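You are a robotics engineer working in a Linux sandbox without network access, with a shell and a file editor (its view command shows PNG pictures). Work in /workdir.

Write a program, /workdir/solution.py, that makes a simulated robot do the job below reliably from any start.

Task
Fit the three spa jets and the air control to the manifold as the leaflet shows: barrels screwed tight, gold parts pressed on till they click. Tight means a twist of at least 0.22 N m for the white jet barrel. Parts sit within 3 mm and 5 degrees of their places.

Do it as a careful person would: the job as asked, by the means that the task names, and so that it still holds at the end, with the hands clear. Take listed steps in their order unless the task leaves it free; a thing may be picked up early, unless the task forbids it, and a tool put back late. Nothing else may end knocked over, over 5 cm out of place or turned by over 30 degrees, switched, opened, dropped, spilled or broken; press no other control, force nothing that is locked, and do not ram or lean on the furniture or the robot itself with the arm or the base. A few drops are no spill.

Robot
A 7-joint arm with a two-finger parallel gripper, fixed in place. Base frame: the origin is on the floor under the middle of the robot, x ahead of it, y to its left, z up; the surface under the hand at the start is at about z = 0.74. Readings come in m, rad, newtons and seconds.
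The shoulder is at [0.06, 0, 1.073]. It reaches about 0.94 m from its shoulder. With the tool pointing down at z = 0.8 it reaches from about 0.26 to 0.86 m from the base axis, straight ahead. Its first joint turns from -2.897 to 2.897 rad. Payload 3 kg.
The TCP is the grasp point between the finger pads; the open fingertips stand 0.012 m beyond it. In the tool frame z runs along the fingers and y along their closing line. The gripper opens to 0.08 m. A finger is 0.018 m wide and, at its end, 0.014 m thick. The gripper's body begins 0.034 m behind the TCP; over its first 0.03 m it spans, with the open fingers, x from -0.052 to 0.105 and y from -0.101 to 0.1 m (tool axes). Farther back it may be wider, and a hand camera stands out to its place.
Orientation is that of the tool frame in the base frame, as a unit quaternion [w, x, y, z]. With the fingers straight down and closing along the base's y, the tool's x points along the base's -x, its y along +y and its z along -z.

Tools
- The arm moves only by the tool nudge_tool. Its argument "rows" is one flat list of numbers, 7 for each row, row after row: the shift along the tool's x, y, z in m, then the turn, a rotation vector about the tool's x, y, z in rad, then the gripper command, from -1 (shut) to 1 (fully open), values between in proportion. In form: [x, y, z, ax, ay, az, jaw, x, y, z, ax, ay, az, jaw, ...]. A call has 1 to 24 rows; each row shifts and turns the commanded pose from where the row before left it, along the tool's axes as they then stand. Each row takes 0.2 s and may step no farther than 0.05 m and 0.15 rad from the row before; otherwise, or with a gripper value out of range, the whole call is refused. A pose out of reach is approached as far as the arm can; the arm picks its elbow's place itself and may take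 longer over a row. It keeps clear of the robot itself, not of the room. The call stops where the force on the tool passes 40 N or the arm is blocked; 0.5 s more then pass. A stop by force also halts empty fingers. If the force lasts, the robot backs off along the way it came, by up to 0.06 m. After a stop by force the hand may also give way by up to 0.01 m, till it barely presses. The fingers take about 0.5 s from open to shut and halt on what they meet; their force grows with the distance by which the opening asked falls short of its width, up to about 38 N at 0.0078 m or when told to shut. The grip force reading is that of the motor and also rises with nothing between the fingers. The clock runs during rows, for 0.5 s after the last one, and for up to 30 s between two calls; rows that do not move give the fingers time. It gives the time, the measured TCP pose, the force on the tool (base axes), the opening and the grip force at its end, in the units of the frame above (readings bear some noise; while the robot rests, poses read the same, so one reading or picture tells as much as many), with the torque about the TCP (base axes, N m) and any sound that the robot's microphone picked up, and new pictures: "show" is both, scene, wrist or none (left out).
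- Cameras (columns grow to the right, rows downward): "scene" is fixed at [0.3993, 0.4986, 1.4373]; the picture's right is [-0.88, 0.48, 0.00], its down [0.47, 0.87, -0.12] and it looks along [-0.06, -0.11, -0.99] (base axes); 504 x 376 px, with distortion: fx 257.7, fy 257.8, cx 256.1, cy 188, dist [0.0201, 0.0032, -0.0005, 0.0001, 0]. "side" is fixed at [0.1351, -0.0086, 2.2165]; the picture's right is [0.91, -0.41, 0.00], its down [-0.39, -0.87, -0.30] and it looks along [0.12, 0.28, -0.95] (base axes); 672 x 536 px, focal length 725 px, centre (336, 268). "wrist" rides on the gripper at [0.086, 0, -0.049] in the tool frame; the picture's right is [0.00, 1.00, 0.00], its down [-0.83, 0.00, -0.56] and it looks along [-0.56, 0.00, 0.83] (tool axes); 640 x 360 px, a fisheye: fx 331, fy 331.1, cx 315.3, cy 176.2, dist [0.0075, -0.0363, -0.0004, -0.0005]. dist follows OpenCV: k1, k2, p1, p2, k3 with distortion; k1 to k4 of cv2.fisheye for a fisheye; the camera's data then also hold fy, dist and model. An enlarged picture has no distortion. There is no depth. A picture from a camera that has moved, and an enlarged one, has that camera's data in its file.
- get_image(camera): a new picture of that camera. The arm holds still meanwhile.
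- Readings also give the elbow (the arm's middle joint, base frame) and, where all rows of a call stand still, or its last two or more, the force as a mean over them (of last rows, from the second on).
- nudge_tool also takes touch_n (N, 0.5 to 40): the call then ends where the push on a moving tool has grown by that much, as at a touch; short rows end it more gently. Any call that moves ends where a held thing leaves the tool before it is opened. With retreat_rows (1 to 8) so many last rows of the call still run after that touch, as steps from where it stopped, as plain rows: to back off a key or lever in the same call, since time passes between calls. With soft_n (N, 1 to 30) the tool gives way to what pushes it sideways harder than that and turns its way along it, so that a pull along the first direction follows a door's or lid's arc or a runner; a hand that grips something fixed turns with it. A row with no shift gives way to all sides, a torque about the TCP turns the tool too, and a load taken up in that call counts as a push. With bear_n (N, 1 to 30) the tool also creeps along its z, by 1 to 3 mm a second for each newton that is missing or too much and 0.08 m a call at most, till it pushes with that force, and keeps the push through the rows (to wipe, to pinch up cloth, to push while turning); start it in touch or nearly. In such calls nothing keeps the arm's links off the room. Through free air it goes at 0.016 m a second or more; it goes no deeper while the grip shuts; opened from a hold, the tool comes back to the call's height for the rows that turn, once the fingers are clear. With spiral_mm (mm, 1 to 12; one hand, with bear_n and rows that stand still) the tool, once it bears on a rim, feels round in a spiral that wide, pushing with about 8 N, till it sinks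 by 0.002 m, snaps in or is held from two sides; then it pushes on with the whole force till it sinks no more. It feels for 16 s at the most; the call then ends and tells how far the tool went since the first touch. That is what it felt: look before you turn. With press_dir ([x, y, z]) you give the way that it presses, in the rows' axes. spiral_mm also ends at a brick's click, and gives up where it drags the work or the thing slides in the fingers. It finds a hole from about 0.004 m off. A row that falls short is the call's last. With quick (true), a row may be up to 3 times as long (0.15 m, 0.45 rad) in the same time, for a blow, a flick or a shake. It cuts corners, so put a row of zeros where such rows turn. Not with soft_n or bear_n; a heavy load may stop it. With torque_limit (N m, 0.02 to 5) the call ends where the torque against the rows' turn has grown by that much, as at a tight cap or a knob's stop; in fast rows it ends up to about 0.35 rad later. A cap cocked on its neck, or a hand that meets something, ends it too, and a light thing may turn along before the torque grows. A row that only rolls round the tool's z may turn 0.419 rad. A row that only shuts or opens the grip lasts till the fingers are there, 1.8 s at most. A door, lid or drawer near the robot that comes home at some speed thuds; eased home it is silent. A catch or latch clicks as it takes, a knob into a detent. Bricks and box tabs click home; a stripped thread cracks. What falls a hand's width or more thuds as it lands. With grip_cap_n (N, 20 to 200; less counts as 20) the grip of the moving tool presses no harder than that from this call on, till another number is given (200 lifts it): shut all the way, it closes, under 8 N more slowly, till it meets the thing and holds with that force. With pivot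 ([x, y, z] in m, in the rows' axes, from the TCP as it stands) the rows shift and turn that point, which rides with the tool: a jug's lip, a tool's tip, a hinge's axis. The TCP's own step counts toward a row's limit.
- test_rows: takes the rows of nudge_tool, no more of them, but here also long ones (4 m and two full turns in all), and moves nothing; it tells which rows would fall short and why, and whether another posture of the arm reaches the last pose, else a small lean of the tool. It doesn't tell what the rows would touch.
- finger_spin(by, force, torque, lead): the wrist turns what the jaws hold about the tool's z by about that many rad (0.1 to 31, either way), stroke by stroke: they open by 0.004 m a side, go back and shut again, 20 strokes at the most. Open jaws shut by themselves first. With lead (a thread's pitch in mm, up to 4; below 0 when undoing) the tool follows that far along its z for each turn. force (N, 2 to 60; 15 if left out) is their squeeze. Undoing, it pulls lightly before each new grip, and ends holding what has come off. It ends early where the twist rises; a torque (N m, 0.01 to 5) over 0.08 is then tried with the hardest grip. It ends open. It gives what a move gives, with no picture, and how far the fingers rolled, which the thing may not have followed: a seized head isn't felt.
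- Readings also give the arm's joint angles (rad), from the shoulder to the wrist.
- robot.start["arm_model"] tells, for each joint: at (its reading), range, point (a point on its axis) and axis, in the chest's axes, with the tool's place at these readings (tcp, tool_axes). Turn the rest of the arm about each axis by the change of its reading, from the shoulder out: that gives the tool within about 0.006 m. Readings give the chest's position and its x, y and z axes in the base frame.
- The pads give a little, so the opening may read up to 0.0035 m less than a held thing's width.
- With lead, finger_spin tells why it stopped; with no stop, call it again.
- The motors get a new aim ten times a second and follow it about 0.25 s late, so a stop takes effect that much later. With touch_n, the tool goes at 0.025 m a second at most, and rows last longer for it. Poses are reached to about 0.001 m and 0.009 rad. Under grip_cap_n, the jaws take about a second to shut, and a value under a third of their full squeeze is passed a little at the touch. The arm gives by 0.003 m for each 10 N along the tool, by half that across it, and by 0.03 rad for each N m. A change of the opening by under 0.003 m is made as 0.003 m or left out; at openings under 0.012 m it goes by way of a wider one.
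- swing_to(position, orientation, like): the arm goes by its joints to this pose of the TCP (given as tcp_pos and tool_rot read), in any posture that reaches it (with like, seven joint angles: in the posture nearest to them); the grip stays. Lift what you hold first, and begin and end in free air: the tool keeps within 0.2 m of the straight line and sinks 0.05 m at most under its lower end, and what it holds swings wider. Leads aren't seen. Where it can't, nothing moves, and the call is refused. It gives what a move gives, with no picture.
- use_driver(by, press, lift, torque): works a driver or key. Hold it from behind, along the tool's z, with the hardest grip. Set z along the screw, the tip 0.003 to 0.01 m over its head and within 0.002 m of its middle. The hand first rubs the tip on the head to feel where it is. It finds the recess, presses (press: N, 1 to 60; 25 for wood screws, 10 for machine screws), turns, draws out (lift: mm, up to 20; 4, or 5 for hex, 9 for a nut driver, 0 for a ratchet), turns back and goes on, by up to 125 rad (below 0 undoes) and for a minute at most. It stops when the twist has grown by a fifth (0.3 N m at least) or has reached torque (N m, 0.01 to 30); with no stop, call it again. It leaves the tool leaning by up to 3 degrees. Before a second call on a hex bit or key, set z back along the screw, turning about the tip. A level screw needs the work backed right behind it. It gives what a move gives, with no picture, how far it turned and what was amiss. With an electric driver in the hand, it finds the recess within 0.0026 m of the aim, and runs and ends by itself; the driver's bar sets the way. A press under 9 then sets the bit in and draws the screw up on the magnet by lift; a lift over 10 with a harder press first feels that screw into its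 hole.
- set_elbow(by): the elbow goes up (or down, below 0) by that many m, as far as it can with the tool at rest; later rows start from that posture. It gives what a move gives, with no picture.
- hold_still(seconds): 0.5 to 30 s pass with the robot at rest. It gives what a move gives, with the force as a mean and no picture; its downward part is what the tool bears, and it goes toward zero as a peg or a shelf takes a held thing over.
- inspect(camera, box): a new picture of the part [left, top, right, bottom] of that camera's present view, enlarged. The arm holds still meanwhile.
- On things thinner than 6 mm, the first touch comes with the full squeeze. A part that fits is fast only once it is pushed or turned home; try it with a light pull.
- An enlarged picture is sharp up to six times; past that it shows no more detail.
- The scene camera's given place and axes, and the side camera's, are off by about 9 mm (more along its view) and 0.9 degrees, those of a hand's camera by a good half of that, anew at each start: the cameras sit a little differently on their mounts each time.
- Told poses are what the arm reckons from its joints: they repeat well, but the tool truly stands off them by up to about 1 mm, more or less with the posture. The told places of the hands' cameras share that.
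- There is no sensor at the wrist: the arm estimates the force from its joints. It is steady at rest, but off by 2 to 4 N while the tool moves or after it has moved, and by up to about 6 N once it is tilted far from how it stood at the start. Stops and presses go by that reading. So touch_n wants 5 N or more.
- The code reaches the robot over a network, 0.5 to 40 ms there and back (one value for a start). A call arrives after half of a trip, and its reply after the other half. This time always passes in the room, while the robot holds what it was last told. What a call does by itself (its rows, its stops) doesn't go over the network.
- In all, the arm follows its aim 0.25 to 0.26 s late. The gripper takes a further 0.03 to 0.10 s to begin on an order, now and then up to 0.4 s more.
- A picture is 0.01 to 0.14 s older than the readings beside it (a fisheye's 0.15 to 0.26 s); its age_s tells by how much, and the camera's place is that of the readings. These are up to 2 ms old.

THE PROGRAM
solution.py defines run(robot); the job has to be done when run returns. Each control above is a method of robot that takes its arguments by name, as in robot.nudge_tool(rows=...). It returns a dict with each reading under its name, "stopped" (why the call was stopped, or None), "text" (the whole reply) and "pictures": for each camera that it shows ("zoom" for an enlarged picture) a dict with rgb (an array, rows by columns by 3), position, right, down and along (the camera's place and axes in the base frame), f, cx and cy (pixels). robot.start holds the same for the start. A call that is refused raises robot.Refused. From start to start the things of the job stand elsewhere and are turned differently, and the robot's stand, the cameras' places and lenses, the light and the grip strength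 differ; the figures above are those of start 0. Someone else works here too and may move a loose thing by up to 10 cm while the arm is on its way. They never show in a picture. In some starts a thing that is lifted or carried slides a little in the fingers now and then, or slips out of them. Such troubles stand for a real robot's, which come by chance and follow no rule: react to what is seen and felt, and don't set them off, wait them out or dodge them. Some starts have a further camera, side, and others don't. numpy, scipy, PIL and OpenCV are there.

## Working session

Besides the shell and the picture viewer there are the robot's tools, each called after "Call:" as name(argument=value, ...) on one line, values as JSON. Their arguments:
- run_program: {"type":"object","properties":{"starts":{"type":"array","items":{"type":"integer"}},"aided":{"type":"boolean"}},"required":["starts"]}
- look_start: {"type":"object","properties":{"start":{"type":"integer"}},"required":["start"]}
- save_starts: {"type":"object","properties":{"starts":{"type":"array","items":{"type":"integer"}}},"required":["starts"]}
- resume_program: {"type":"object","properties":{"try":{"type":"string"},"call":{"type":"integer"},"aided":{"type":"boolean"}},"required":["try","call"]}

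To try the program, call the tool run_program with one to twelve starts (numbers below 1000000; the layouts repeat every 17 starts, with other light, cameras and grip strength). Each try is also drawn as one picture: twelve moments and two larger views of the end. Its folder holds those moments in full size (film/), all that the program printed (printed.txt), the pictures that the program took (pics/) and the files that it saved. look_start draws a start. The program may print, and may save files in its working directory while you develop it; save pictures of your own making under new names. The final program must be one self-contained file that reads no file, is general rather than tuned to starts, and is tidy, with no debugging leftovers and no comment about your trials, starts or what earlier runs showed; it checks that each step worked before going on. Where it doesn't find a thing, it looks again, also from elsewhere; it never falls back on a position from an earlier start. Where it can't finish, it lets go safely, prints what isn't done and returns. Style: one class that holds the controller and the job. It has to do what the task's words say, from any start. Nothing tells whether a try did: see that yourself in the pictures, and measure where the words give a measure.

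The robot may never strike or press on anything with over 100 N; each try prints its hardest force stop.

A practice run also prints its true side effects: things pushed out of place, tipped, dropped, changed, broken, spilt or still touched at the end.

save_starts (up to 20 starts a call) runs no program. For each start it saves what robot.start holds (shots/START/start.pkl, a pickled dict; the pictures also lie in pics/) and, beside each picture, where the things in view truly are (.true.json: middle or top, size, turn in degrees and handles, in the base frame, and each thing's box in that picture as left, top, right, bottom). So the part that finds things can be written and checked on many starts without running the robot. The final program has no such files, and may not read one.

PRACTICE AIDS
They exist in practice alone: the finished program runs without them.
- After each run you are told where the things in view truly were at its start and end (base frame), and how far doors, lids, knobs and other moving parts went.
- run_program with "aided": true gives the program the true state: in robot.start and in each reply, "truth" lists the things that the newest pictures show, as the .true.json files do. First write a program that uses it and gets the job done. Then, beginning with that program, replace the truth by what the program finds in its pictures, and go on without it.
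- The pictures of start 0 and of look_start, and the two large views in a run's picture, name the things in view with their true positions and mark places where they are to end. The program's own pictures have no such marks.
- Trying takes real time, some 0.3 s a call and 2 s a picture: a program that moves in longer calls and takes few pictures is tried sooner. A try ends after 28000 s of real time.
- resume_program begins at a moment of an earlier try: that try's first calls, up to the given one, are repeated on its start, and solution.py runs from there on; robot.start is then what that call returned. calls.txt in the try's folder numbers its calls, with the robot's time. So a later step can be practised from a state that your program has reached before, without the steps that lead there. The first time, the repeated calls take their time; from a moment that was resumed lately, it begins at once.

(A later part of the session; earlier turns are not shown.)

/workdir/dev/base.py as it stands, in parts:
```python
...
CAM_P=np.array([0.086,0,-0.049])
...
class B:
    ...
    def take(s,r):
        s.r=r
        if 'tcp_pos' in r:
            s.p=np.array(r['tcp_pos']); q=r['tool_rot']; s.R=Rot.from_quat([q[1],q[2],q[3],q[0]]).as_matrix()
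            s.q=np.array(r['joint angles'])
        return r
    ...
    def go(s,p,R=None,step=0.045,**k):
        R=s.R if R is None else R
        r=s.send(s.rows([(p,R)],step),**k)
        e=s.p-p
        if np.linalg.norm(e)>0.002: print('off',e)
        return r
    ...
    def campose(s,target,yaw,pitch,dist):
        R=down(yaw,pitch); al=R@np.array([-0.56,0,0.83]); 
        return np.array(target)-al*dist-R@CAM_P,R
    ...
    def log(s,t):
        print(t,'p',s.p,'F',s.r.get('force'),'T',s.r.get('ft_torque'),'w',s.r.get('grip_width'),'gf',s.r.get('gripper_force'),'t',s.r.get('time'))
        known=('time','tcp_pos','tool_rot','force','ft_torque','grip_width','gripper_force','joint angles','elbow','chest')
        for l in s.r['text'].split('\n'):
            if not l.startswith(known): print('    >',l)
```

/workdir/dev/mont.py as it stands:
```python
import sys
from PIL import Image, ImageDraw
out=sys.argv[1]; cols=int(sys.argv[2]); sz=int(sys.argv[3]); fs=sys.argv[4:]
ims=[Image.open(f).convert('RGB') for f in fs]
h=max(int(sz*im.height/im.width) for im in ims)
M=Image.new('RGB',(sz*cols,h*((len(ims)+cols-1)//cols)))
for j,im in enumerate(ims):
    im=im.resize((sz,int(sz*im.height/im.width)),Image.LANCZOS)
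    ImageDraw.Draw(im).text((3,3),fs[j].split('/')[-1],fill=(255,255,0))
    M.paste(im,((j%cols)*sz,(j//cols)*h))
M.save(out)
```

View /workdir/pics/a.png

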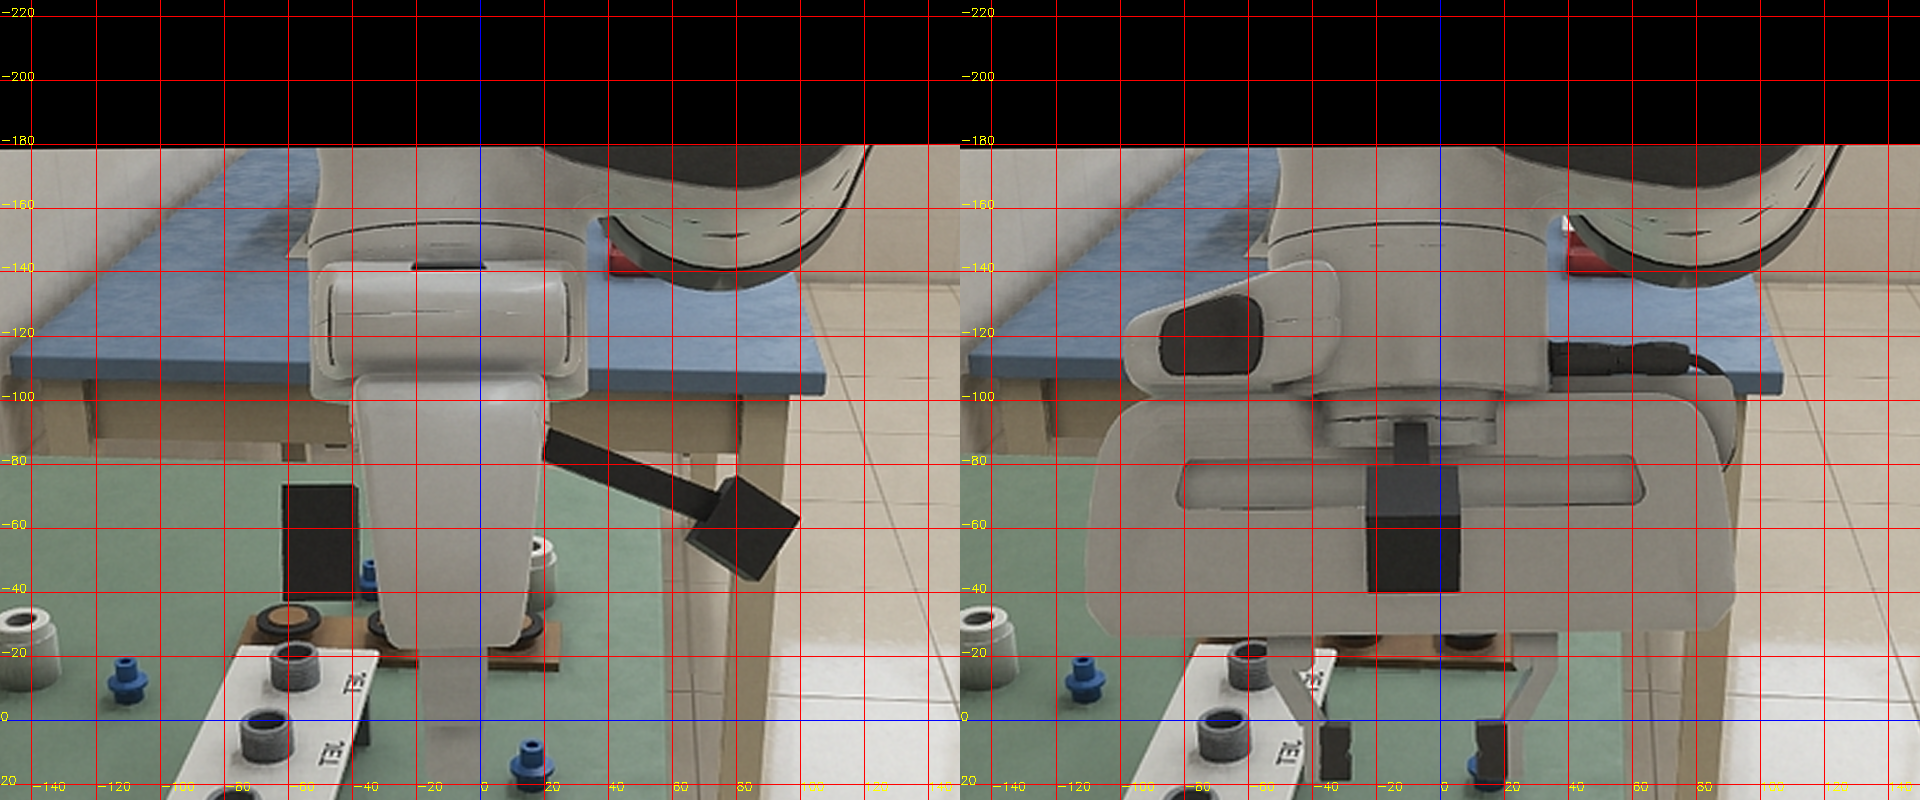

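```bash
cd /workdir; cat > dev/vz.py <<'E'
import numpy as np, cv2, json, glob
from scipy.spatial.transform import Rotation as Rot
from scipy.optimize import least_squares
from scipy import ndimage
np.set_printoptions(precision=4, suppress=True, linewidth=200)
def load(f):
    c=json.load(open(f[:-4]+'.json')); c={k:(np.array(v) if isinstance(v,list) else v) for k,v in c.items()}
    c['rgb']=cv2.imread(f)[...,::-1].copy(); return c
def cam(c,m=np.zeros(6)):
    A=np.array([c['right'],c['down'],c['along']]).T
    U,_,V=np.linalg.svd(A); A=U@V
    return c['position']+A@m[:3], A@Rot.from_rotvec(m[3:]).as_matrix()
def proj(c,P,m=np.zeros(6)):
    p,A=cam(c,m); d=(P-p)@A
    return np.stack([c['cx']+c['f']*d[...,0]/d[...,2],c['cy']+c['f']*d[...,1]/d[...,2]],-1)
def back(c,uv,z,m=np.zeros(6)):
    p,A=cam(c,m); uv=np.asarray(uv,float)
    d=np.stack([(uv[...,0]-c['cx'])/c['f'],(uv[...,1]-c['cy'])/c['f'],np.ones(uv.shape[:-1])],-1)@A.T
    return p+d*((z-p[2])/d[...,2])[...,None]
def snap(c,uv,n,rng,sig=1.0):
    im=cv2.GaussianBlur(c['rgb'].astype('f'),(0,0),sig)
    t=np.arange(-rng-1,rng+1.01,0.5)
    q=(uv[:,None]+n[:,None]*t[None,:,None]).astype('f')
    s=cv2.remap(im,q[...,0],q[...,1],cv2.INTER_LINEAR,borderMode=cv2.BORDER_REPLICATE)
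    g=np.linalg.norm(s[:,2:]-s[:,:-2],axis=-1); t=t[1:-1]
    i=np.clip(g.argmax(1),1,len(t)-2); k=np.arange(len(i))
    a,b,d=g[k,i-1],g[k,i],g[k,i+1]
    off=t[i]+0.5*np.clip(0.5*(a-d)/np.minimum(a-2*b+d,-1e-6),-1,1)
    return uv+n*off[:,None],b
def ell(c,l,r,t,b):
    a=np.linspace(0,2*np.pi,120,endpoint=False)
    uv=np.stack([(l+r)/2+(r-l)/2*np.cos(a),(t+b)/2+(b-t)/2*np.sin(a)],1)
    for rng in (5,2):
        tg=np.roll(uv,-1,0)-np.roll(uv,1,0); n=np.stack([tg[:,1],-tg[:,0]],1); n/=np.linalg.norm(n,axis=1)[:,None]
        q,g=snap(c,uv,n,rng)
        ok=g>3
        for it in range(3):
            (x,y),(w,h),an=cv2.fitEllipse(q[ok].astype('f')); an=np.radians(an); Rm=np.array([[np.cos(an),-np.sin(an)],[np.sin(an),np.cos(an)]])
            e=(np.linalg.norm(((q-[x,y])@Rm)/[w/2,h/2],axis=1)-1)*min(w,h)/2
            ok=(g>3)&(abs(e)<max(0.7,2*np.median(abs(e))))
        uv=np.stack([w/2*np.cos(a),h/2*np.sin(a)],1)@Rm.T+[x,y]
    return q[ok]
E
cat > dev/t2.py <<'E'
from vz import *
D='/workdir/runs/005_start0/pics/%03d_zoom.png'
# name, truth xy, top z, r, views
C=[('barrel',(0.097,0.676),0.786,[(3,(230,460,364,543)),(7,(251,421,464,516))]),
('gasket',(0.248,0.503),0.762,[(12,(121,583,117,499))]),
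('nozzle',(0.305,0.612),0.769,[(20,(305,389,384,450)),(23,(317,381,422,445))]),
('port',None,0.815,[(28,(323,547,214,401)),(31,(320,493,348,410))]),
('ring',(0.467,0.166),0.765,[(44,(204,482,283,505)),(48,(226,453,367,472))]),
('cap',None,0.76,[(52,(190,558,119,429)),(56,(226,511,308,416))]),
('spout',(0.665,0.045),0.773,[(61,(292,409,388,481)),(64,(297,385,434,465))]),
('air',None,0.815,[(40,(213,411,207,291))]),
]
obs=[];x0=[np.zeros(6)]
for k,(n,xy,z,vs) in enumerate(C):
    for i,e in vs:
        c=load(D%i); q=ell(c,*e); obs.append((k,c,q))
        P=back(c,q,z); print(n,i,len(q),P.mean(0),np.linalg.norm(P-P.mean(0),axis=1).mean())
    x0.append([*P.mean(0),np.linalg.norm(P-P.mean(0),axis=1).mean()])
x0=np.concatenate(x0)
def f(x):
    o=[]
    for k,c,q in obs:
        a=x[6+4*k:10+4*k]; P=back(c,q,a[2],x[:6]); o.append((np.linalg.norm(P[:,:2]-a[:2],axis=1)-a[3])/0.0001/3)
    for k,(n,xy,z,vs) in enumerate(C):
        a=x[6+4*k:10+4*k]
        if xy: o.append((a[:3]-[*xy,z])/0.0005)
    o.append([(x[8+4*3]-x[8+4*7])/0.0002])
    return np.concatenate(o)
r=least_squares(f,x0,x_scale=1e-3); print(r.x[:6],np.sqrt((r.fun**2).mean()))
for k,c in enumerate(C): print(c[0],r.x[6+4*k:10+4*k])
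np.save('ba.npy',r.x)
E
cd dev; python3 t2.py
```

```text
barrel 3 119 [0.0949 0.6758 0.786 ] 0.01087348316090877
barrel 7 113 [0.0951 0.6752 0.786 ] 0.010208915257205046
gasket 12 110 [0.2452 0.501  0.762 ] 0.023978957538906494
nozzle 20 120 [0.3025 0.6134 0.769 ] 0.004132148084370986
nozzle 23 120 [0.3026 0.6135 0.769 ] 0.00405363828211833
port 28 120 [0.3326 0.4414 0.815 ] 0.011359198972546251
port 31 111 [0.3382 0.4493 0.815 ] 0.011048897155121673
ring 44 120 [0.4663 0.1674 0.765 ] 0.013800908229378513
ring 48 120 [0.4674 0.1675 0.765 ] 0.013704891991201498
cap 52 110 [0.5537 0.0949 0.76  ] 0.017843759452484367
cap 56 100 [0.5559 0.0956 0.76  ] 0.017490821447807538
spout 61 120 [0.6662 0.046  0.773 ] 0.005718894795790686
spout 64 120 [0.6666 0.0455 0.773 ] 0.005605539394826432
air 40 104 [0.5147 0.2699 0.815 ] 0.011148024469837852
[-0.002  -0.0015  0.0149 -0.0117 -0.0006 -0.0128] 0.520059014824011
barrel [0.0966 0.6745 0.7859 0.0099]
gasket [0.2472 0.5025 0.7619 0.0223]
nozzle [0.3039 0.6117 0.7695 0.0038]
port [0.3336 0.4368 0.821  0.01  ]
ring [0.4661 0.1654 0.7656 0.0128]
cap [0.5529 0.092  0.7613 0.0165]
spout [0.6646 0.0443 0.7736 0.0053]
air [0.5077 0.2632 0.821  0.01  ]
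```

```bash
cd /workdir/dev; sed -i 's/    o.append(\[(x\[8+4\*3\]-x\[8+4\*7\])\/0.0002\])/    o.append([(x[8+4*3]-x[8+4*7])\/0.0002,(x[9+4]-0.02295)\/0.00002])/' t2.py; cat >> t2.py <<'E'
m=r.x[:6]
# r-z accumulators
ims=[]
for k,(n,xy,z,vs) in enumerate(C):
    a=r.x[6+4*k:10+4*k]; z0=0.74 if n not in('port','air') else 0.79
    rr=np.arange(0,0.032,0.0001); zz=z0-0.003+np.arange(0,0.052,0.0001)
    acc=0
    if n=='gasket': vs=vs+[(15,0)]
    if n=='air': vs=vs+[(36,0)]
    for i,_ in vs:
        c=load(D%i); im=cv2.GaussianBlur(c['rgb'].astype('f'),(0,0),1); gx=cv2.Sobel(im,-1,1,0)/8; gy=cv2.Sobel(im,-1,0,1)/8
        Rr,Z=np.meshgrid(rr,zz)
        for t in np.linspace(0,2*np.pi,60,endpoint=False):
            f_=lambda t:proj(c,np.stack([a[0]+Rr*np.cos(t),a[1]+Rr*np.sin(t),Z],-1),m).astype('f')
            u=f_(t); tg=f_(t+0.01)-u; tg/=np.linalg.norm(tg,axis=-1)[...,None]+1e-9
            g=cv2.remap(gx,u[...,0],u[...,1],1)*tg[...,1:]-cv2.remap(gy,u[...,0],u[...,1],1)*tg[...,:1]
            acc=acc+np.minimum(np.linalg.norm(g,axis=-1),4)
    acc=acc/60/len(vs)
    pk=np.argwhere((ndimage.maximum_filter(acc,7)==acc)&(acc>0.9))
    print(n,' '.join('(%.1f,%.1f:%.1f)'%(rr[j]*1e3,(zz[i]-z0)*1e3,acc[i,j]) for i,j in sorted(pk,key=lambda p:-acc[p[0],p[1]])[:12]))
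    ims.append(cv2.resize(np.clip(acc[::-1]*90,0,255).astype('u1'),None,fx=1.4,fy=1.4))
cv2.imwrite('../pics/a.png',np.vstack([np.hstack(ims[:4]),np.hstack(ims[4:])]))
E
python3 t2.py | tail -18
```

```text
air 40 104 [0.5147 0.2699 0.815 ] 0.011148024469837852
[-0.0021 -0.0019  0.0108 -0.0132 -0.0003 -0.013 ] 0.5274218281451142
barrel [0.0966 0.6745 0.7864 0.0101]
gasket [0.2471 0.5028 0.7613 0.0229]
nozzle [0.3038 0.6116 0.7698 0.0039]
port [0.3333 0.4367 0.8213 0.0102]
ring [0.4658 0.1654 0.7661 0.0131]
cap [0.5525 0.0921 0.7616 0.0169]
spout [0.6646 0.0443 0.774  0.0054]
air [0.5069 0.2626 0.8213 0.0102]
barrel (10.2,46.3:4.0) (11.2,47.3:3.1) (18.7,46.1:3.0) (17.8,47.1:2.8) (18.7,46.6:2.7) (0.2,27.9:2.4) (21.6,37.7:2.3) (18.4,36.8:2.3) (0.6,39.0:2.2) (1.0,43.0:2.2) (0.3,42.8:2.2) (0.3,32.3:2.2)
gasket (0.1,-1.4:3.3) (14.6,22.3:3.2) (14.6,21.7:3.1) (14.6,23.1:3.0) (15.4,22.1:2.8) (15.7,21.4:2.8) (13.8,24.2:2.7) (13.3,24.2:2.7) (23.0,21.6:2.5) (22.9,21.0:2.4) (13.5,23.1:2.4) (22.6,22.2:2.3)
nozzle (3.8,29.6:4.0) (3.9,29.6:4.0) (4.0,29.6:4.0) (3.8,29.7:4.0) (3.9,29.7:4.0) (4.0,29.7:4.0) (3.7,29.8:4.0) (3.8,29.8:4.0) (3.9,29.8:4.0) (4.0,29.8:4.0) (3.7,29.9:4.0) (3.8,29.9:4.0)
port (10.2,31.2:4.0) (10.3,31.2:4.0) (10.3,31.3:4.0) (10.4,31.3:4.0) (10.3,31.4:4.0) (10.4,31.4:4.0) (0.1,44.8:3.9) (0.1,14.6:3.9) (0.1,4.9:3.7) (0.1,13.7:3.7) (13.8,32.1:3.7) (0.1,9.2:3.6)
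ring (13.0,25.9:4.0) (12.9,26.0:4.0) (13.0,26.0:4.0) (12.9,26.1:4.0) (13.0,26.1:4.0) (12.9,26.2:4.0) (13.0,26.2:4.0) (0.1,6.5:3.8) (25.7,22.0:3.6) (0.1,7.0:3.6) (0.1,41.2:2.3) (28.0,0.6:2.2)
cap (16.7,21.4:3.7) (0.1,11.7:2.4) (0.5,11.7:2.4) (0.4,13.9:2.3) (0.1,6.0:2.2) (0.1,43.3:2.2) (19.6,1.2:2.1) (19.1,0.2:2.1) (0.5,28.1:2.0) (18.7,0.3:2.0) (18.5,-0.2:2.0) (2.1,13.0:2.0)
spout (5.3,33.7:4.0) (5.4,33.7:4.0) (5.3,33.8:4.0) (5.4,33.8:4.0) (5.5,33.8:4.0) (7.5,33.8:4.0) (5.3,33.9:4.0) (5.4,33.9:4.0) (5.5,33.9:4.0) (7.3,33.9:4.0) (7.4,33.9:4.0) (7.5,33.9:4.0)
air (10.5,31.3:2.7) (15.1,31.3:2.5) (0.1,36.0:2.4) (14.0,32.1:2.3) (0.1,38.3:2.2) (0.1,26.2:2.0) (11.6,32.1:2.0) (0.4,2.6:2.0) (0.4,23.1:1.9) (10.1,32.8:1.7) (11.1,33.6:1.6) (9.4,34.3:1.5)
```

```bash
cd /workdir; cat > dev/e4.py <<'E'
def proj(b,P):
    pc=b.p+b.R@CAM_P; d=b.R.T@(np.array(P)-pc)
    x,y,z=d[1],d@[-0.83,0,-0.56],d@[-0.56,0,0.83]
    th=np.arctan2(np.hypot(x,y),z); r=np.hypot(x,y)+1e-9
    return 315+331*th*x/r,176+331*th*y/r
def zoomat(b,P,half):
    u,v=proj(b,P)
    return b.robot.inspect(camera='wrist',box=[int(u-half),int(v-half),int(u+half),int(v+half)])
def run(robot):
    b=B(robot)
    T=[('barrel',[0.097,0.676,0.763]),('gasket',[0.228,0.425,0.76]),('nozzle',[0.305,0.612,0.754]),('port',[0.3333,0.4367,0.812]),('air',[0.5069,0.2626,0.812]),
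       ('ring',[0.467,0.166,0.752]),('cap',[0.5525,0.0921,0.75]),('spout',[0.665,0.045,0.756]),('spool',[0.773,0.301,0.76])]
    out=[]
    for n,P in T:
        az=np.arctan2(P[1],P[0]-0.06)
        V=[(az-1.0,0.0,0.2,65),(az+2.2,0.0,0.2,65),(az+0.8,0.5,0.25,55),(az+0.9,-0.6,0.22,55)]
        if n in('nozzle',): V[1]=(az+1.8,0,0.2,65)
        for yaw,pitch,dist,half in V:
            p,R=b.campose(P,yaw,pitch,dist)
            b.go(np.array([*(b.p[:2]+p[:2])/2,max(p[2],b.p[2],0.95)]),R)
            b.go(p,R); b.take(robot.hold_still(seconds=0.5)); b.log(n)
            out.append((n,P,b.p,b.R,b.q,zoomat(b,P,half)['pictures']['zoom']))
        b.go(b.p+[0,0,0.1])
    pickle.dump(out,open('views.pkl','wb'))
E
cat dev/base.py dev/e4.py > solution.py
```

```text
(no output)
```

Call:
run_program(starts=[0], aided=true)

```text
start 0: the program ran to its end; ended at 149 s after 153 calls; force stops 0; side effects: none; picture: runs/007_start0/film.png
truly, at the start (base frame, m): black gasket middle [0.207, 0.348, 0.76], turned -15.0 degrees; blue nozzle middle [0.062, 0.459, 0.754], turned -35.0 degrees; silver ball spout middle [0.665, 0.045, 0.756], turned -129.0 degrees; black gasket middle [0.228, 0.425, 0.76], turned -15.0 degrees; blue nozzle middle [0.431, 0.459, 0.754], turned -23.0 degrees; silver ball spout middle [0.631, -0.072, 0.756], turned -118.0 degrees; black gasket middle [0.248, 0.503, 0.76], turned -15.0 degrees; blue nozzle middle [0.305, 0.612, 0.754], turned 34.0 degrees; silver ball spout middle [0.547, 0.434, 0.756], turned -144.0 degrees; red air spool middle [0.773, 0.301, 0.76], turned 47.0 degrees; white jet barrel middle [0.097, 0.676, 0.763], turned -88.0 degrees; gold face ring middle [0.354, 0.234, 0.752], turned 128.0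 degrees; white jet barrel middle [0.003, 0.575, 0.763], turned -66.0 degrees; gold face ring middle [0.467, 0.166, 0.752], turned -51.0 degrees; white jet barrel middle [0.152, 0.759, 0.763], turned -80.0 degrees; gold face ring middle [0.783, 0.158, 0.752], turned 145.0 degrees
truly, at the end (base frame, m): black gasket middle [0.207, 0.348, 0.76], turned -15.0 degrees; blue nozzle middle [0.062, 0.459, 0.754], turned -35.0 degrees; silver ball spout middle [0.665, 0.045, 0.756], turned -129.0 degrees; black gasket middle [0.228, 0.425, 0.76], turned -15.0 degrees; blue nozzle middle [0.431, 0.459, 0.754], turned -23.0 degrees; silver ball spout middle [0.631, -0.072, 0.756], turned -118.0 degrees; black gasket middle [0.248, 0.503, 0.76], turned -15.0 degrees; blue nozzle middle [0.305, 0.612, 0.754], turned 34.0 degrees; silver ball spout middle [0.547, 0.434, 0.756], turned -144.0 degrees; red air spool middle [0.773, 0.301, 0.76], turned 47.0 degrees; white jet barrel middle [0.097, 0.676, 0.763], turned -88.0 degrees; gold face ring middle [0.354, 0.234, 0.752], turned 128.0 degrees; white jet barrel middle [0.003, 0.575, 0.763], turned -66.0 degrees; gold face ring middle [0.467, 0.166, 0.752], turned -51.0 degrees; white jet barrel middle [0.152, 0.759, 0.763], turned -80.0 degrees; gold face ring middle [0.783, 0.158, 0.752], turned 145.0 degrees
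.0259  0.0036]
ring p [0.461  0.1667 0.9206] F [0.0, -0.1, 1.1] T [0.03, 0.06, -0.09] w 0.08 gf 0.0 t 95.5
    > mean force: [0.03, -0.19, 1.17]
off [ 0.012   0.0497 -0.0281]
off [0.0235 0.1002 0.0792]
ring p [0.4608 0.1644 0.9206] F [1.2, -1.8, -0.5] T [0.09, 0.23, -0.09] w 0.08 gf 0.0 t 97.9
    > mean force: [1.19, -1.83, -0.44]
cap p [0.5341 0.1094 0.8664] F [-2.0, 0.2, 0.6] T [-0.23, -0.15, -0.17] w 0.08 gf 0.0 t 104.5
    > mean force: [-1.9, 0.08, 0.59]
off [-0.0067  0.0073 -0.0313]
off [-0.0251  0.0231  0.051 ]
cap p [0.5461 0.0974 0.918 ] F [0.4, -2.1, 0.5] T [0.16, 0.08, -0.17] w 0.08 gf 0.1 t 109.5
    > mean force: [0.59, -2.1, 0.37]
off [-0.0115 -0.0101 -0.0319]
off [-0.0222 -0.0209  0.0032]
cap p [0.5461 0.0951 0.9182] F [-1.1, -1.4, -1.7] T [0.02, 0.02, -0.24] w 0.08 gf 0.1 t 111.9
    > mean force: [-1.11, -1.33, -1.59]
off [ 0.0212  0.0471 -0.0309]
off [0.0422 0.0949 0.079 ]
cap p [0.545  0.0932 0.9183] F [0.5, -0.8, 0.6] T [0.04, 0.15, -0.17] w 0.08 gf 0.0 t 114.4
    > mean force: [0.42, -0.78, 0.52]
spout p [0.6497 0.0651 0.8729] F [0.8, -1.8, 0.2] T [0.23, 0.27, 0.03] w 0.08 gf 0.1 t 121.1
    > mean force: [0.79, -1.84, 0.18]
off [-0.0069  0.0082 -0.0315]
off [-0.0229  0.0282  0.0455]
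spout p [0.6589 0.0534 0.9185] F [-0.4, -1.7, -0.6] T [-0.16, 0.03, -0.18] w 0.08 gf 0.1 t 126.1
    > mean force: [-0.31, -1.72, -0.56]
off [-0.0122 -0.0068 -0.0315]
off [-0.0244 -0.0135 -0.0025]
spout p [0.6589 0.0534 0.9185] F [-0.3, -1.6, -0.6] T [-0.15, 0.05, -0.17] w 0.08 gf 0.0 t 128.6
    > mean force: [-0.34, -1.73, -0.56]
off [ 0.0268  0.0481 -0.0315]
off [0.0532 0.0956 0.0727]
spout p [0.6585 0.053  0.918 ] F [-1.2, -0.3, -0.6] T [0.01, 0.1, -0.05] w 0.08 gf 0.1 t 131.0
    > mean force: [-1.03, -0.35, -0.48]
spool p [0.7521 0.316  0.8772] F [1.7, -1.2, 0.5] T [0.2, 0.12, -0.06] w 0.08 gf 0.0 t 138.3
    > mean force: [1.8, -1.23, 0.68]
off [-0.0111  0.0081 -0.0375]
off [-0.0327  0.0222  0.0356]
spool p [0.7626 0.3098 0.9126] F [-0.5, -0.6, -0.7] T [-0.06, -0.06, -0.1] w 0.08 gf 0.0 t 143.0
    > mean force: [-0.47, -0.58, -0.55]
off [-0.0104 -0.0089 -0.0374]
off [-0.0208 -0.0179 -0.0124]
spool p [0.7626 0.3098 0.9126] F [-0.3, -0.6, -0.6] T [-0.06, -0.02, -0.1] w 0.08 gf 0.1 t 145.4
    > mean force: [-0.45, -0.59, -0.51]
off [ 0.009   0.0555 -0.0374]
off [0.018  0.1112 0.0633]
spool p [0.7626 0.3098 0.9126] F [-0.4, -0.5, -0.7] T [-0.08, -0.03, -0.09] w 0.08 gf 0.0 t 147.9
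    > mean force: [-0.47, -0.58, -0.5]
off [-0.0009  0.0014 -0.0778]
```

```bash
cd /workdir; grep -v "joints allow\|mean force" runs/007*/printed.txt | grep -v "^[a-z]* p "; python3 dev/mont.py pics/a.png 8 240 runs/007*/pics/*zoom.png
```

```text
off [-0.0118 -0.0074 -0.0364]
off [-0.0331 -0.0211  0.0334]
off [ 0.004  -0.014  -0.0366]
off [ 0.0081 -0.028  -0.0146]
off [-0.0454  0.0317 -0.0366]
off [-0.0907  0.0634  0.0611]
off [ 0.      0.     -0.0963]
off [-0.0122 -0.0024 -0.036 ]
off [-0.0379 -0.0086  0.0369]
off [-0.0005 -0.0141 -0.0361]
off [-0.0009 -0.0282 -0.0111]
off [-0.0329  0.0449 -0.0361]
off [-0.0658  0.0898  0.0646]
off [-0.0003  0.     -0.0962]
off [-0.0118 -0.0008 -0.0096]
off [-0.0377 -0.0018  0.0114]
off [-0.0025 -0.0139 -0.0366]
off [-0.005  -0.0278 -0.0366]
off [-0.0236  0.05   -0.0096]
off [-0.047   0.0997  0.0391]
off [-0.0001  0.     -0.0988]
off [-0.0099  0.0043 -0.0083]
off [-0.0329  0.0135  0.0127]
off [-0.0079 -0.0123 -0.0353]
off [-0.0156 -0.0262 -0.0342]
off [ 0.0031  0.052  -0.0078]
off [0.0061 0.1041 0.0408]
off [-0.0076  0.0031 -0.0294]
off [-0.0289  0.0165  0.0517]
off [-0.0084 -0.0133 -0.0294]
off [-0.0168 -0.0259  0.0036]
off [ 0.012   0.0497 -0.0281]
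off [0.0235 0.1002 0.0792]
off [-0.0067  0.0073 -0.0313]
off [-0.0251  0.0231  0.051 ]
off [-0.0115 -0.0101 -0.0319]
off [-0.0222 -0.0209  0.0032]
off [ 0.0212  0.0471 -0.0309]
off [0.0422 0.0949 0.079 ]
off [-0.0069  0.0082 -0.0315]
off [-0.0229  0.0282  0.0455]
off [-0.0122 -0.0068 -0.0315]
off [-0.0244 -0.0135 -0.0025]
off [ 0.0268  0.0481 -0.0315]
off [0.0532 0.0956 0.0727]
off [-0.0111  0.0081 -0.0375]
off [-0.0327  0.0222  0.0356]
off [-0.0104 -0.0089 -0.0374]
off [-0.0208 -0.0179 -0.0124]
off [ 0.009   0.0555 -0.0374]
off [0.018  0.1112 0.0633]
off [-0.0009  0.0014 -0.0778]
```

View /workdir/pics/a.png

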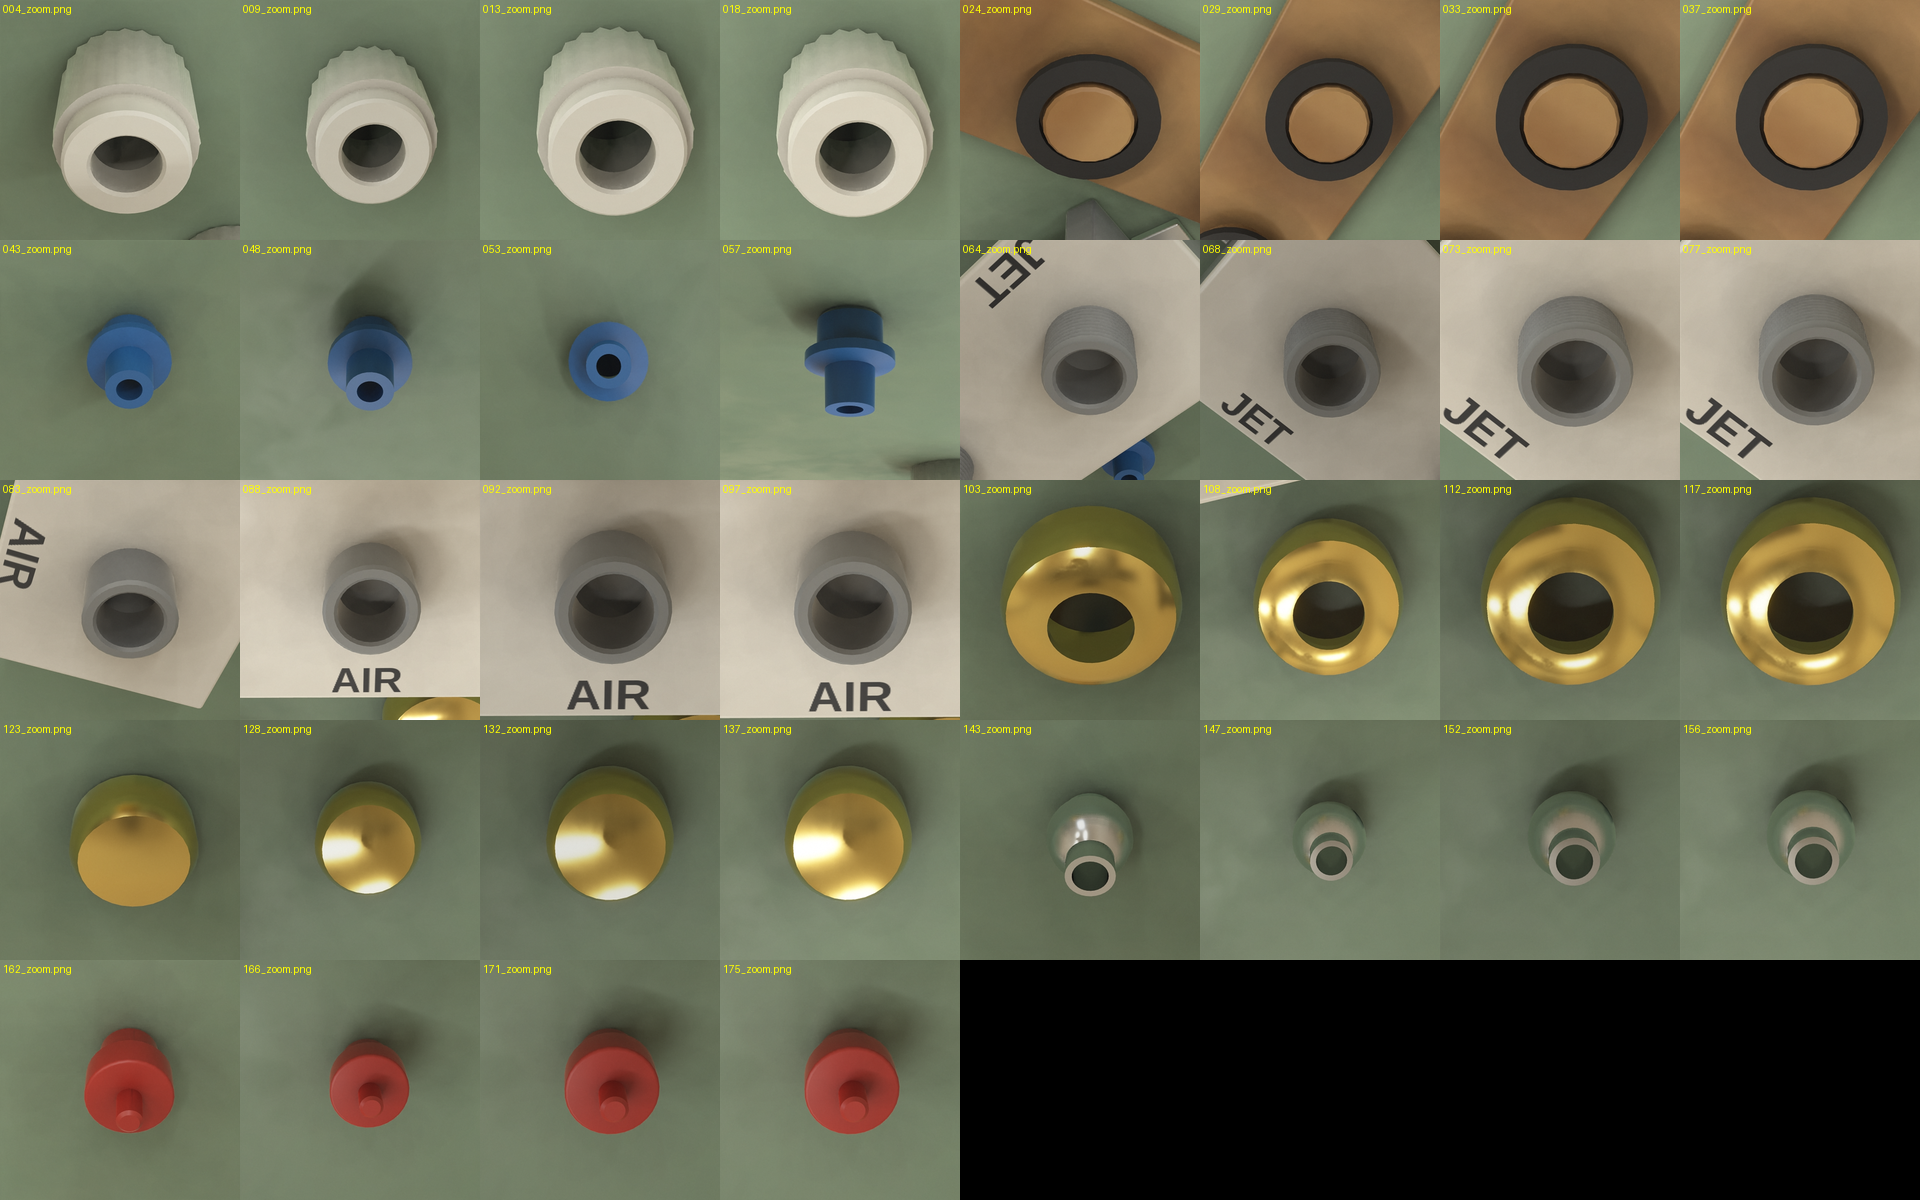

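```bash
cd /workdir; head -32 runs/007*/printed.txt; head -20 runs/007*/calls.txt; python3 -c "
import pickle
for o in pickle.load(open('runs/007_start0/views.pkl','rb')): print(o[0],o[2],o[4], o[3].T@(o[5]['position']-o[2]))
"
```

```text
barrel p [0.0755 0.6627 0.8794] F [0.7, -0.5, 0.3] T [-0.08, -0.01, -0.19] w 0.08 gf 0.0 t 4.0
    > mean force: [0.81, -0.3, 0.16]
off [-0.0118 -0.0074 -0.0364]
off [-0.0331 -0.0211  0.0334]
barrel p [0.0857 0.669  0.9135] F [0.3, -1.6, -0.1] T [0.23, 0.16, -0.15] w 0.08 gf 0.1 t 8.7
    > mean force: [0.59, -1.5, 0.05]
off [ 0.004  -0.014  -0.0366]
off [ 0.0081 -0.028  -0.0146]
barrel p [0.0857 0.669  0.9134] F [0.5, -1.5, 0.1] T [0.24, 0.19, -0.15] w 0.08 gf 0.0 t 11.1
    > mean force: [0.57, -1.48, 0.06]
off [-0.0454  0.0317 -0.0366]
off [-0.0907  0.0634  0.0611]
barrel p [0.0857 0.669  0.9134] F [1.0, -2.1, -0.2] T [0.17, 0.19, -0.17] w 0.08 gf 0.1 t 13.5
    > mean force: [0.96, -2.08, -0.33]
off [ 0.      0.     -0.0963]
gasket p [0.2016 0.4195 0.8766] F [-0.9, 0.6, 0.8] T [-0.16, -0.18, 0.01] w 0.08 gf 0.0 t 18.9
    > mean force: [-0.87, 0.41, 0.76]
off [-0.0122 -0.0024 -0.036 ]
off [-0.0379 -0.0086  0.0369]
gasket p [0.2153 0.4229 0.9139] F [0.7, -0.1, 1.3] T [0.03, 0.02, -0.18] w 0.08 gf 0.1 t 23.6
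    > mean force: [0.51, 0.02, 1.26]
off [-0.0005 -0.0141 -0.0361]
off [-0.0009 -0.0282 -0.0111]
gasket p [0.2153 0.4229 0.9139] F [0.6, -0.3, 1.2] T [0.05, -0.02, -0.19] w 0.08 gf 0.0 t 26.0
    > mean force: [0.51, -0.01, 1.22]
off [-0.0329  0.0449 -0.0361]
off [-0.0658  0.0898  0.0646]
gasket p [0.2153 0.4229 0.9139] F [0.6, -0.1, 1.3] T [0.03, -0.02, -0.19] w 0.08 gf 0.1 t 28.4
    > mean force: [0.49, -0.02, 1.23]
off [-0.0003  0.     -0.0962]
nozzle p [0.2796 0.6074 0.8709] F [-2.1, -0.6, 0.6] T [-0.19, -0.18, -0.19] w 0.08 gf 0.0 t 34.0
    > mean force: [-2.04, -0.89, 0.53]
1 1.5 s nudge_tool
2 3.0 s nudge_tool
3 4.0 s hold_still
4 4.0 s inspect
5 7.0 s nudge_tool
6 7.7 s nudge_tool
7 8.7 s hold_still
8 8.7 s inspect
9 9.4 s nudge_tool
10 10.1 s nudge_tool
11 11.1 s hold_still
12 11.1 s inspect
13 11.8 s nudge_tool
14 12.5 s nudge_tool
15 13.5 s hold_still
16 13.5 s inspect
17 14.2 s nudge_tool
18 16.6 s nudge_tool
19 17.9 s nudge_tool
20 18.9 s hold_still
barrel [0.0755 0.6627 0.8794] [ 1.47   0.578  0.087  1.761 -0.07   0.806  1.077] [ 0.08684435 -0.00010358 -0.04782383]
barrel [0.0857 0.669  0.9135] [ 2.269  0.775 -0.899  1.682  0.688  1.035  2.07 ] [ 0.08590345 -0.0009676  -0.0479845 ]
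barrel [0.0857 0.669  0.9134] [ 2.269  0.775 -0.899  1.682  0.688  1.035  2.07 ] [ 0.085903   -0.0009676  -0.04808449]
barrel [0.0857 0.669  0.9134] [ 2.269  0.775 -0.899  1.682  0.689  1.035  2.077] [ 0.08596364 -0.00066385 -0.04808494]
gasket [0.2016 0.4195 0.8766] [ 2.279  0.112 -1.004  2.592  0.19   0.494  0.92 ] [ 0.08666615 -0.00020265 -0.04810891]
gasket [0.2153 0.4229 0.9139] [ 2.836  0.445 -1.567  2.513  0.679  0.752  2.066] [ 0.08564707 -0.00083063 -0.04784035]
gasket [0.2153 0.4229 0.9139] [ 2.836  0.445 -1.567  2.513  0.679  0.752  2.066] [ 0.08564707 -0.00083063 -0.04784035]
gasket [0.2153 0.4229 0.9139] [ 2.836  0.445 -1.567  2.513  0.679  0.752  2.066] [ 0.08567051 -0.00092785 -0.04784039]
nozzle [0.2796 0.6074 0.8709] [ 1.922  0.731 -0.789  1.803  0.66   0.894  0.634] [ 0.08655982 -0.00054856 -0.04805576]
nozzle [0.3311 0.608  0.871 ] [ 1.443  0.625 -0.328  1.747  0.262  0.808 -1.997] [ 0.08549974  0.00049459 -0.04765836]
nozzle [0.2926 0.6379 0.9195] [ 1.698  0.932 -0.621  1.18   0.14   1.513 -0.824] [ 0.08562038  0.00069282 -0.04791285]
nozzle [0.3579 0.5196 0.8436] [ 1.269  0.494 -0.307  2.086  1.258  0.709 -2.131] [ 0.08682992  0.00096433 -0.04807894]
port [0.3072 0.4364 0.9295] [ 1.909  0.12  -0.852  2.374  0.15   0.698  0.929] [ 0.08660544 -0.00034475 -0.04780878]
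port [0.3215 0.4367 0.9404] [ 2.464  0.675 -1.484  2.29   0.852  0.981  2.07 ] [ 0.08520372 -0.00080417 -0.04814125]
port [0.3215 0.4367 0.9404] [ 2.464  0.675 -1.484  2.29   0.852  0.981  2.07 ] [ 0.08520372 -0.00080417 -0.04814125]
port [0.3218 0.4364 0.9404] [ 2.466  0.693 -1.489  2.288  0.869  0.993  2.077] [ 0.08519106 -0.00074456 -0.04814259]
air [0.4833 0.2744 0.9289] [ 1.902  0.374 -1.325  2.344  0.529  0.777  0.67 ] [ 0.08637728 -0.00069357 -0.04793896]
air [0.4978 0.2657 0.9417] [ 1.892  1.717 -1.798  2.211  1.553  1.843  2.072] [ 0.08516577 -0.0004325  -0.04779357]
air [0.4982 0.2642 0.942 ] [ 1.89   1.716 -1.799  2.211  1.55   1.841  2.068] [ 0.08524103 -0.00022165 -0.0476942 ]
air [0.4983 0.2616 0.9422] [ 1.887  1.709 -1.798  2.218  1.555  1.843  2.068] [ 0.08537813 -0.00016196 -0.04788203]
ring [0.4458 0.1815 0.8689] [ 2.053  1.414 -1.557  2.517  1.489  1.435  0.161] [ 0.086117   -0.00092305 -0.04801531]
ring [0.4602 0.1688 0.9207] [ 1.953  1.721 -1.742  2.473  1.531  1.799  2.068] [ 0.08511418  0.00020433 -0.04763459]
ring [0.461  0.1667 0.9206] [ 1.95   1.719 -1.742  2.473  1.529  1.798  2.072] [ 8.47982156e-02  1.18958260e-05 -4.78345325e-02]
ring [0.4608 0.1644 0.9206] [ 1.943  1.712 -1.742  2.477  1.532  1.801  2.072] [ 0.08509841  0.00024901 -0.04797216]
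cap [0.5341 0.1094 0.8664] [ 1.679  1.285 -1.492  2.328  1.41   1.314  0.201] [ 0.08593522 -0.00078299 -0.04788417]
cap [0.5461 0.0974 0.918 ] [ 1.606  1.712 -1.737  2.278  1.566  1.787  2.075] [ 0.08544092  0.00026    -0.04773553]
cap [0.5461 0.0951 0.9182] [ 1.602  1.71  -1.737  2.279  1.566  1.785  2.07 ] [ 0.08507322  0.00010254 -0.04773507]
cap [0.545  0.0932 0.9183] [ 1.593  1.717 -1.742  2.281  1.571  1.805  2.068] [ 0.08528728  0.00041844 -0.04830502]
spout [0.6497 0.0651 0.8729] [ 1.297  1.37  -1.478  1.953  1.419  1.412  0.293] [ 0.08618101 -0.00108833 -0.04792482]
spout [0.6589 0.0534 0.9185] [ 1.26   1.51  -1.648  1.906  1.482  1.62   2.073] [ 8.51665521e-02  6.94956586e-06 -4.78734619e-02]
spout [0.6589 0.0534 0.9185] [ 1.26   1.51  -1.648  1.906  1.482  1.62   2.073] [ 8.51665521e-02  6.94956586e-06 -4.78734619e-02]
spout [0.6585 0.053  0.918 ] [ 1.248  1.634 -1.716  1.908  1.576  1.726  2.068] [ 8.52579765e-02  4.74659852e-05 -4.78735333e-02]
spool [0.7521 0.316  0.8772] [ 1.094  1.478 -1.468  1.122  1.447  1.513  0.585] [ 0.08620727 -0.00080806 -0.04793166]
spool [0.7626 0.3098 0.9126] [ 1.044  1.506 -1.595  1.047  1.524  1.62   2.068] [ 0.0849551  -0.0004579  -0.04782887]
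spool [0.7626 0.3098 0.9126] [ 1.044  1.506 -1.595  1.047  1.525  1.62   2.068] [ 0.0849551  -0.0004579  -0.04782887]
spool [0.7626 0.3098 0.9126] [ 1.044  1.506 -1.595  1.047  1.525  1.62   2.068] [ 0.0849551  -0.0004579  -0.04782887]
```

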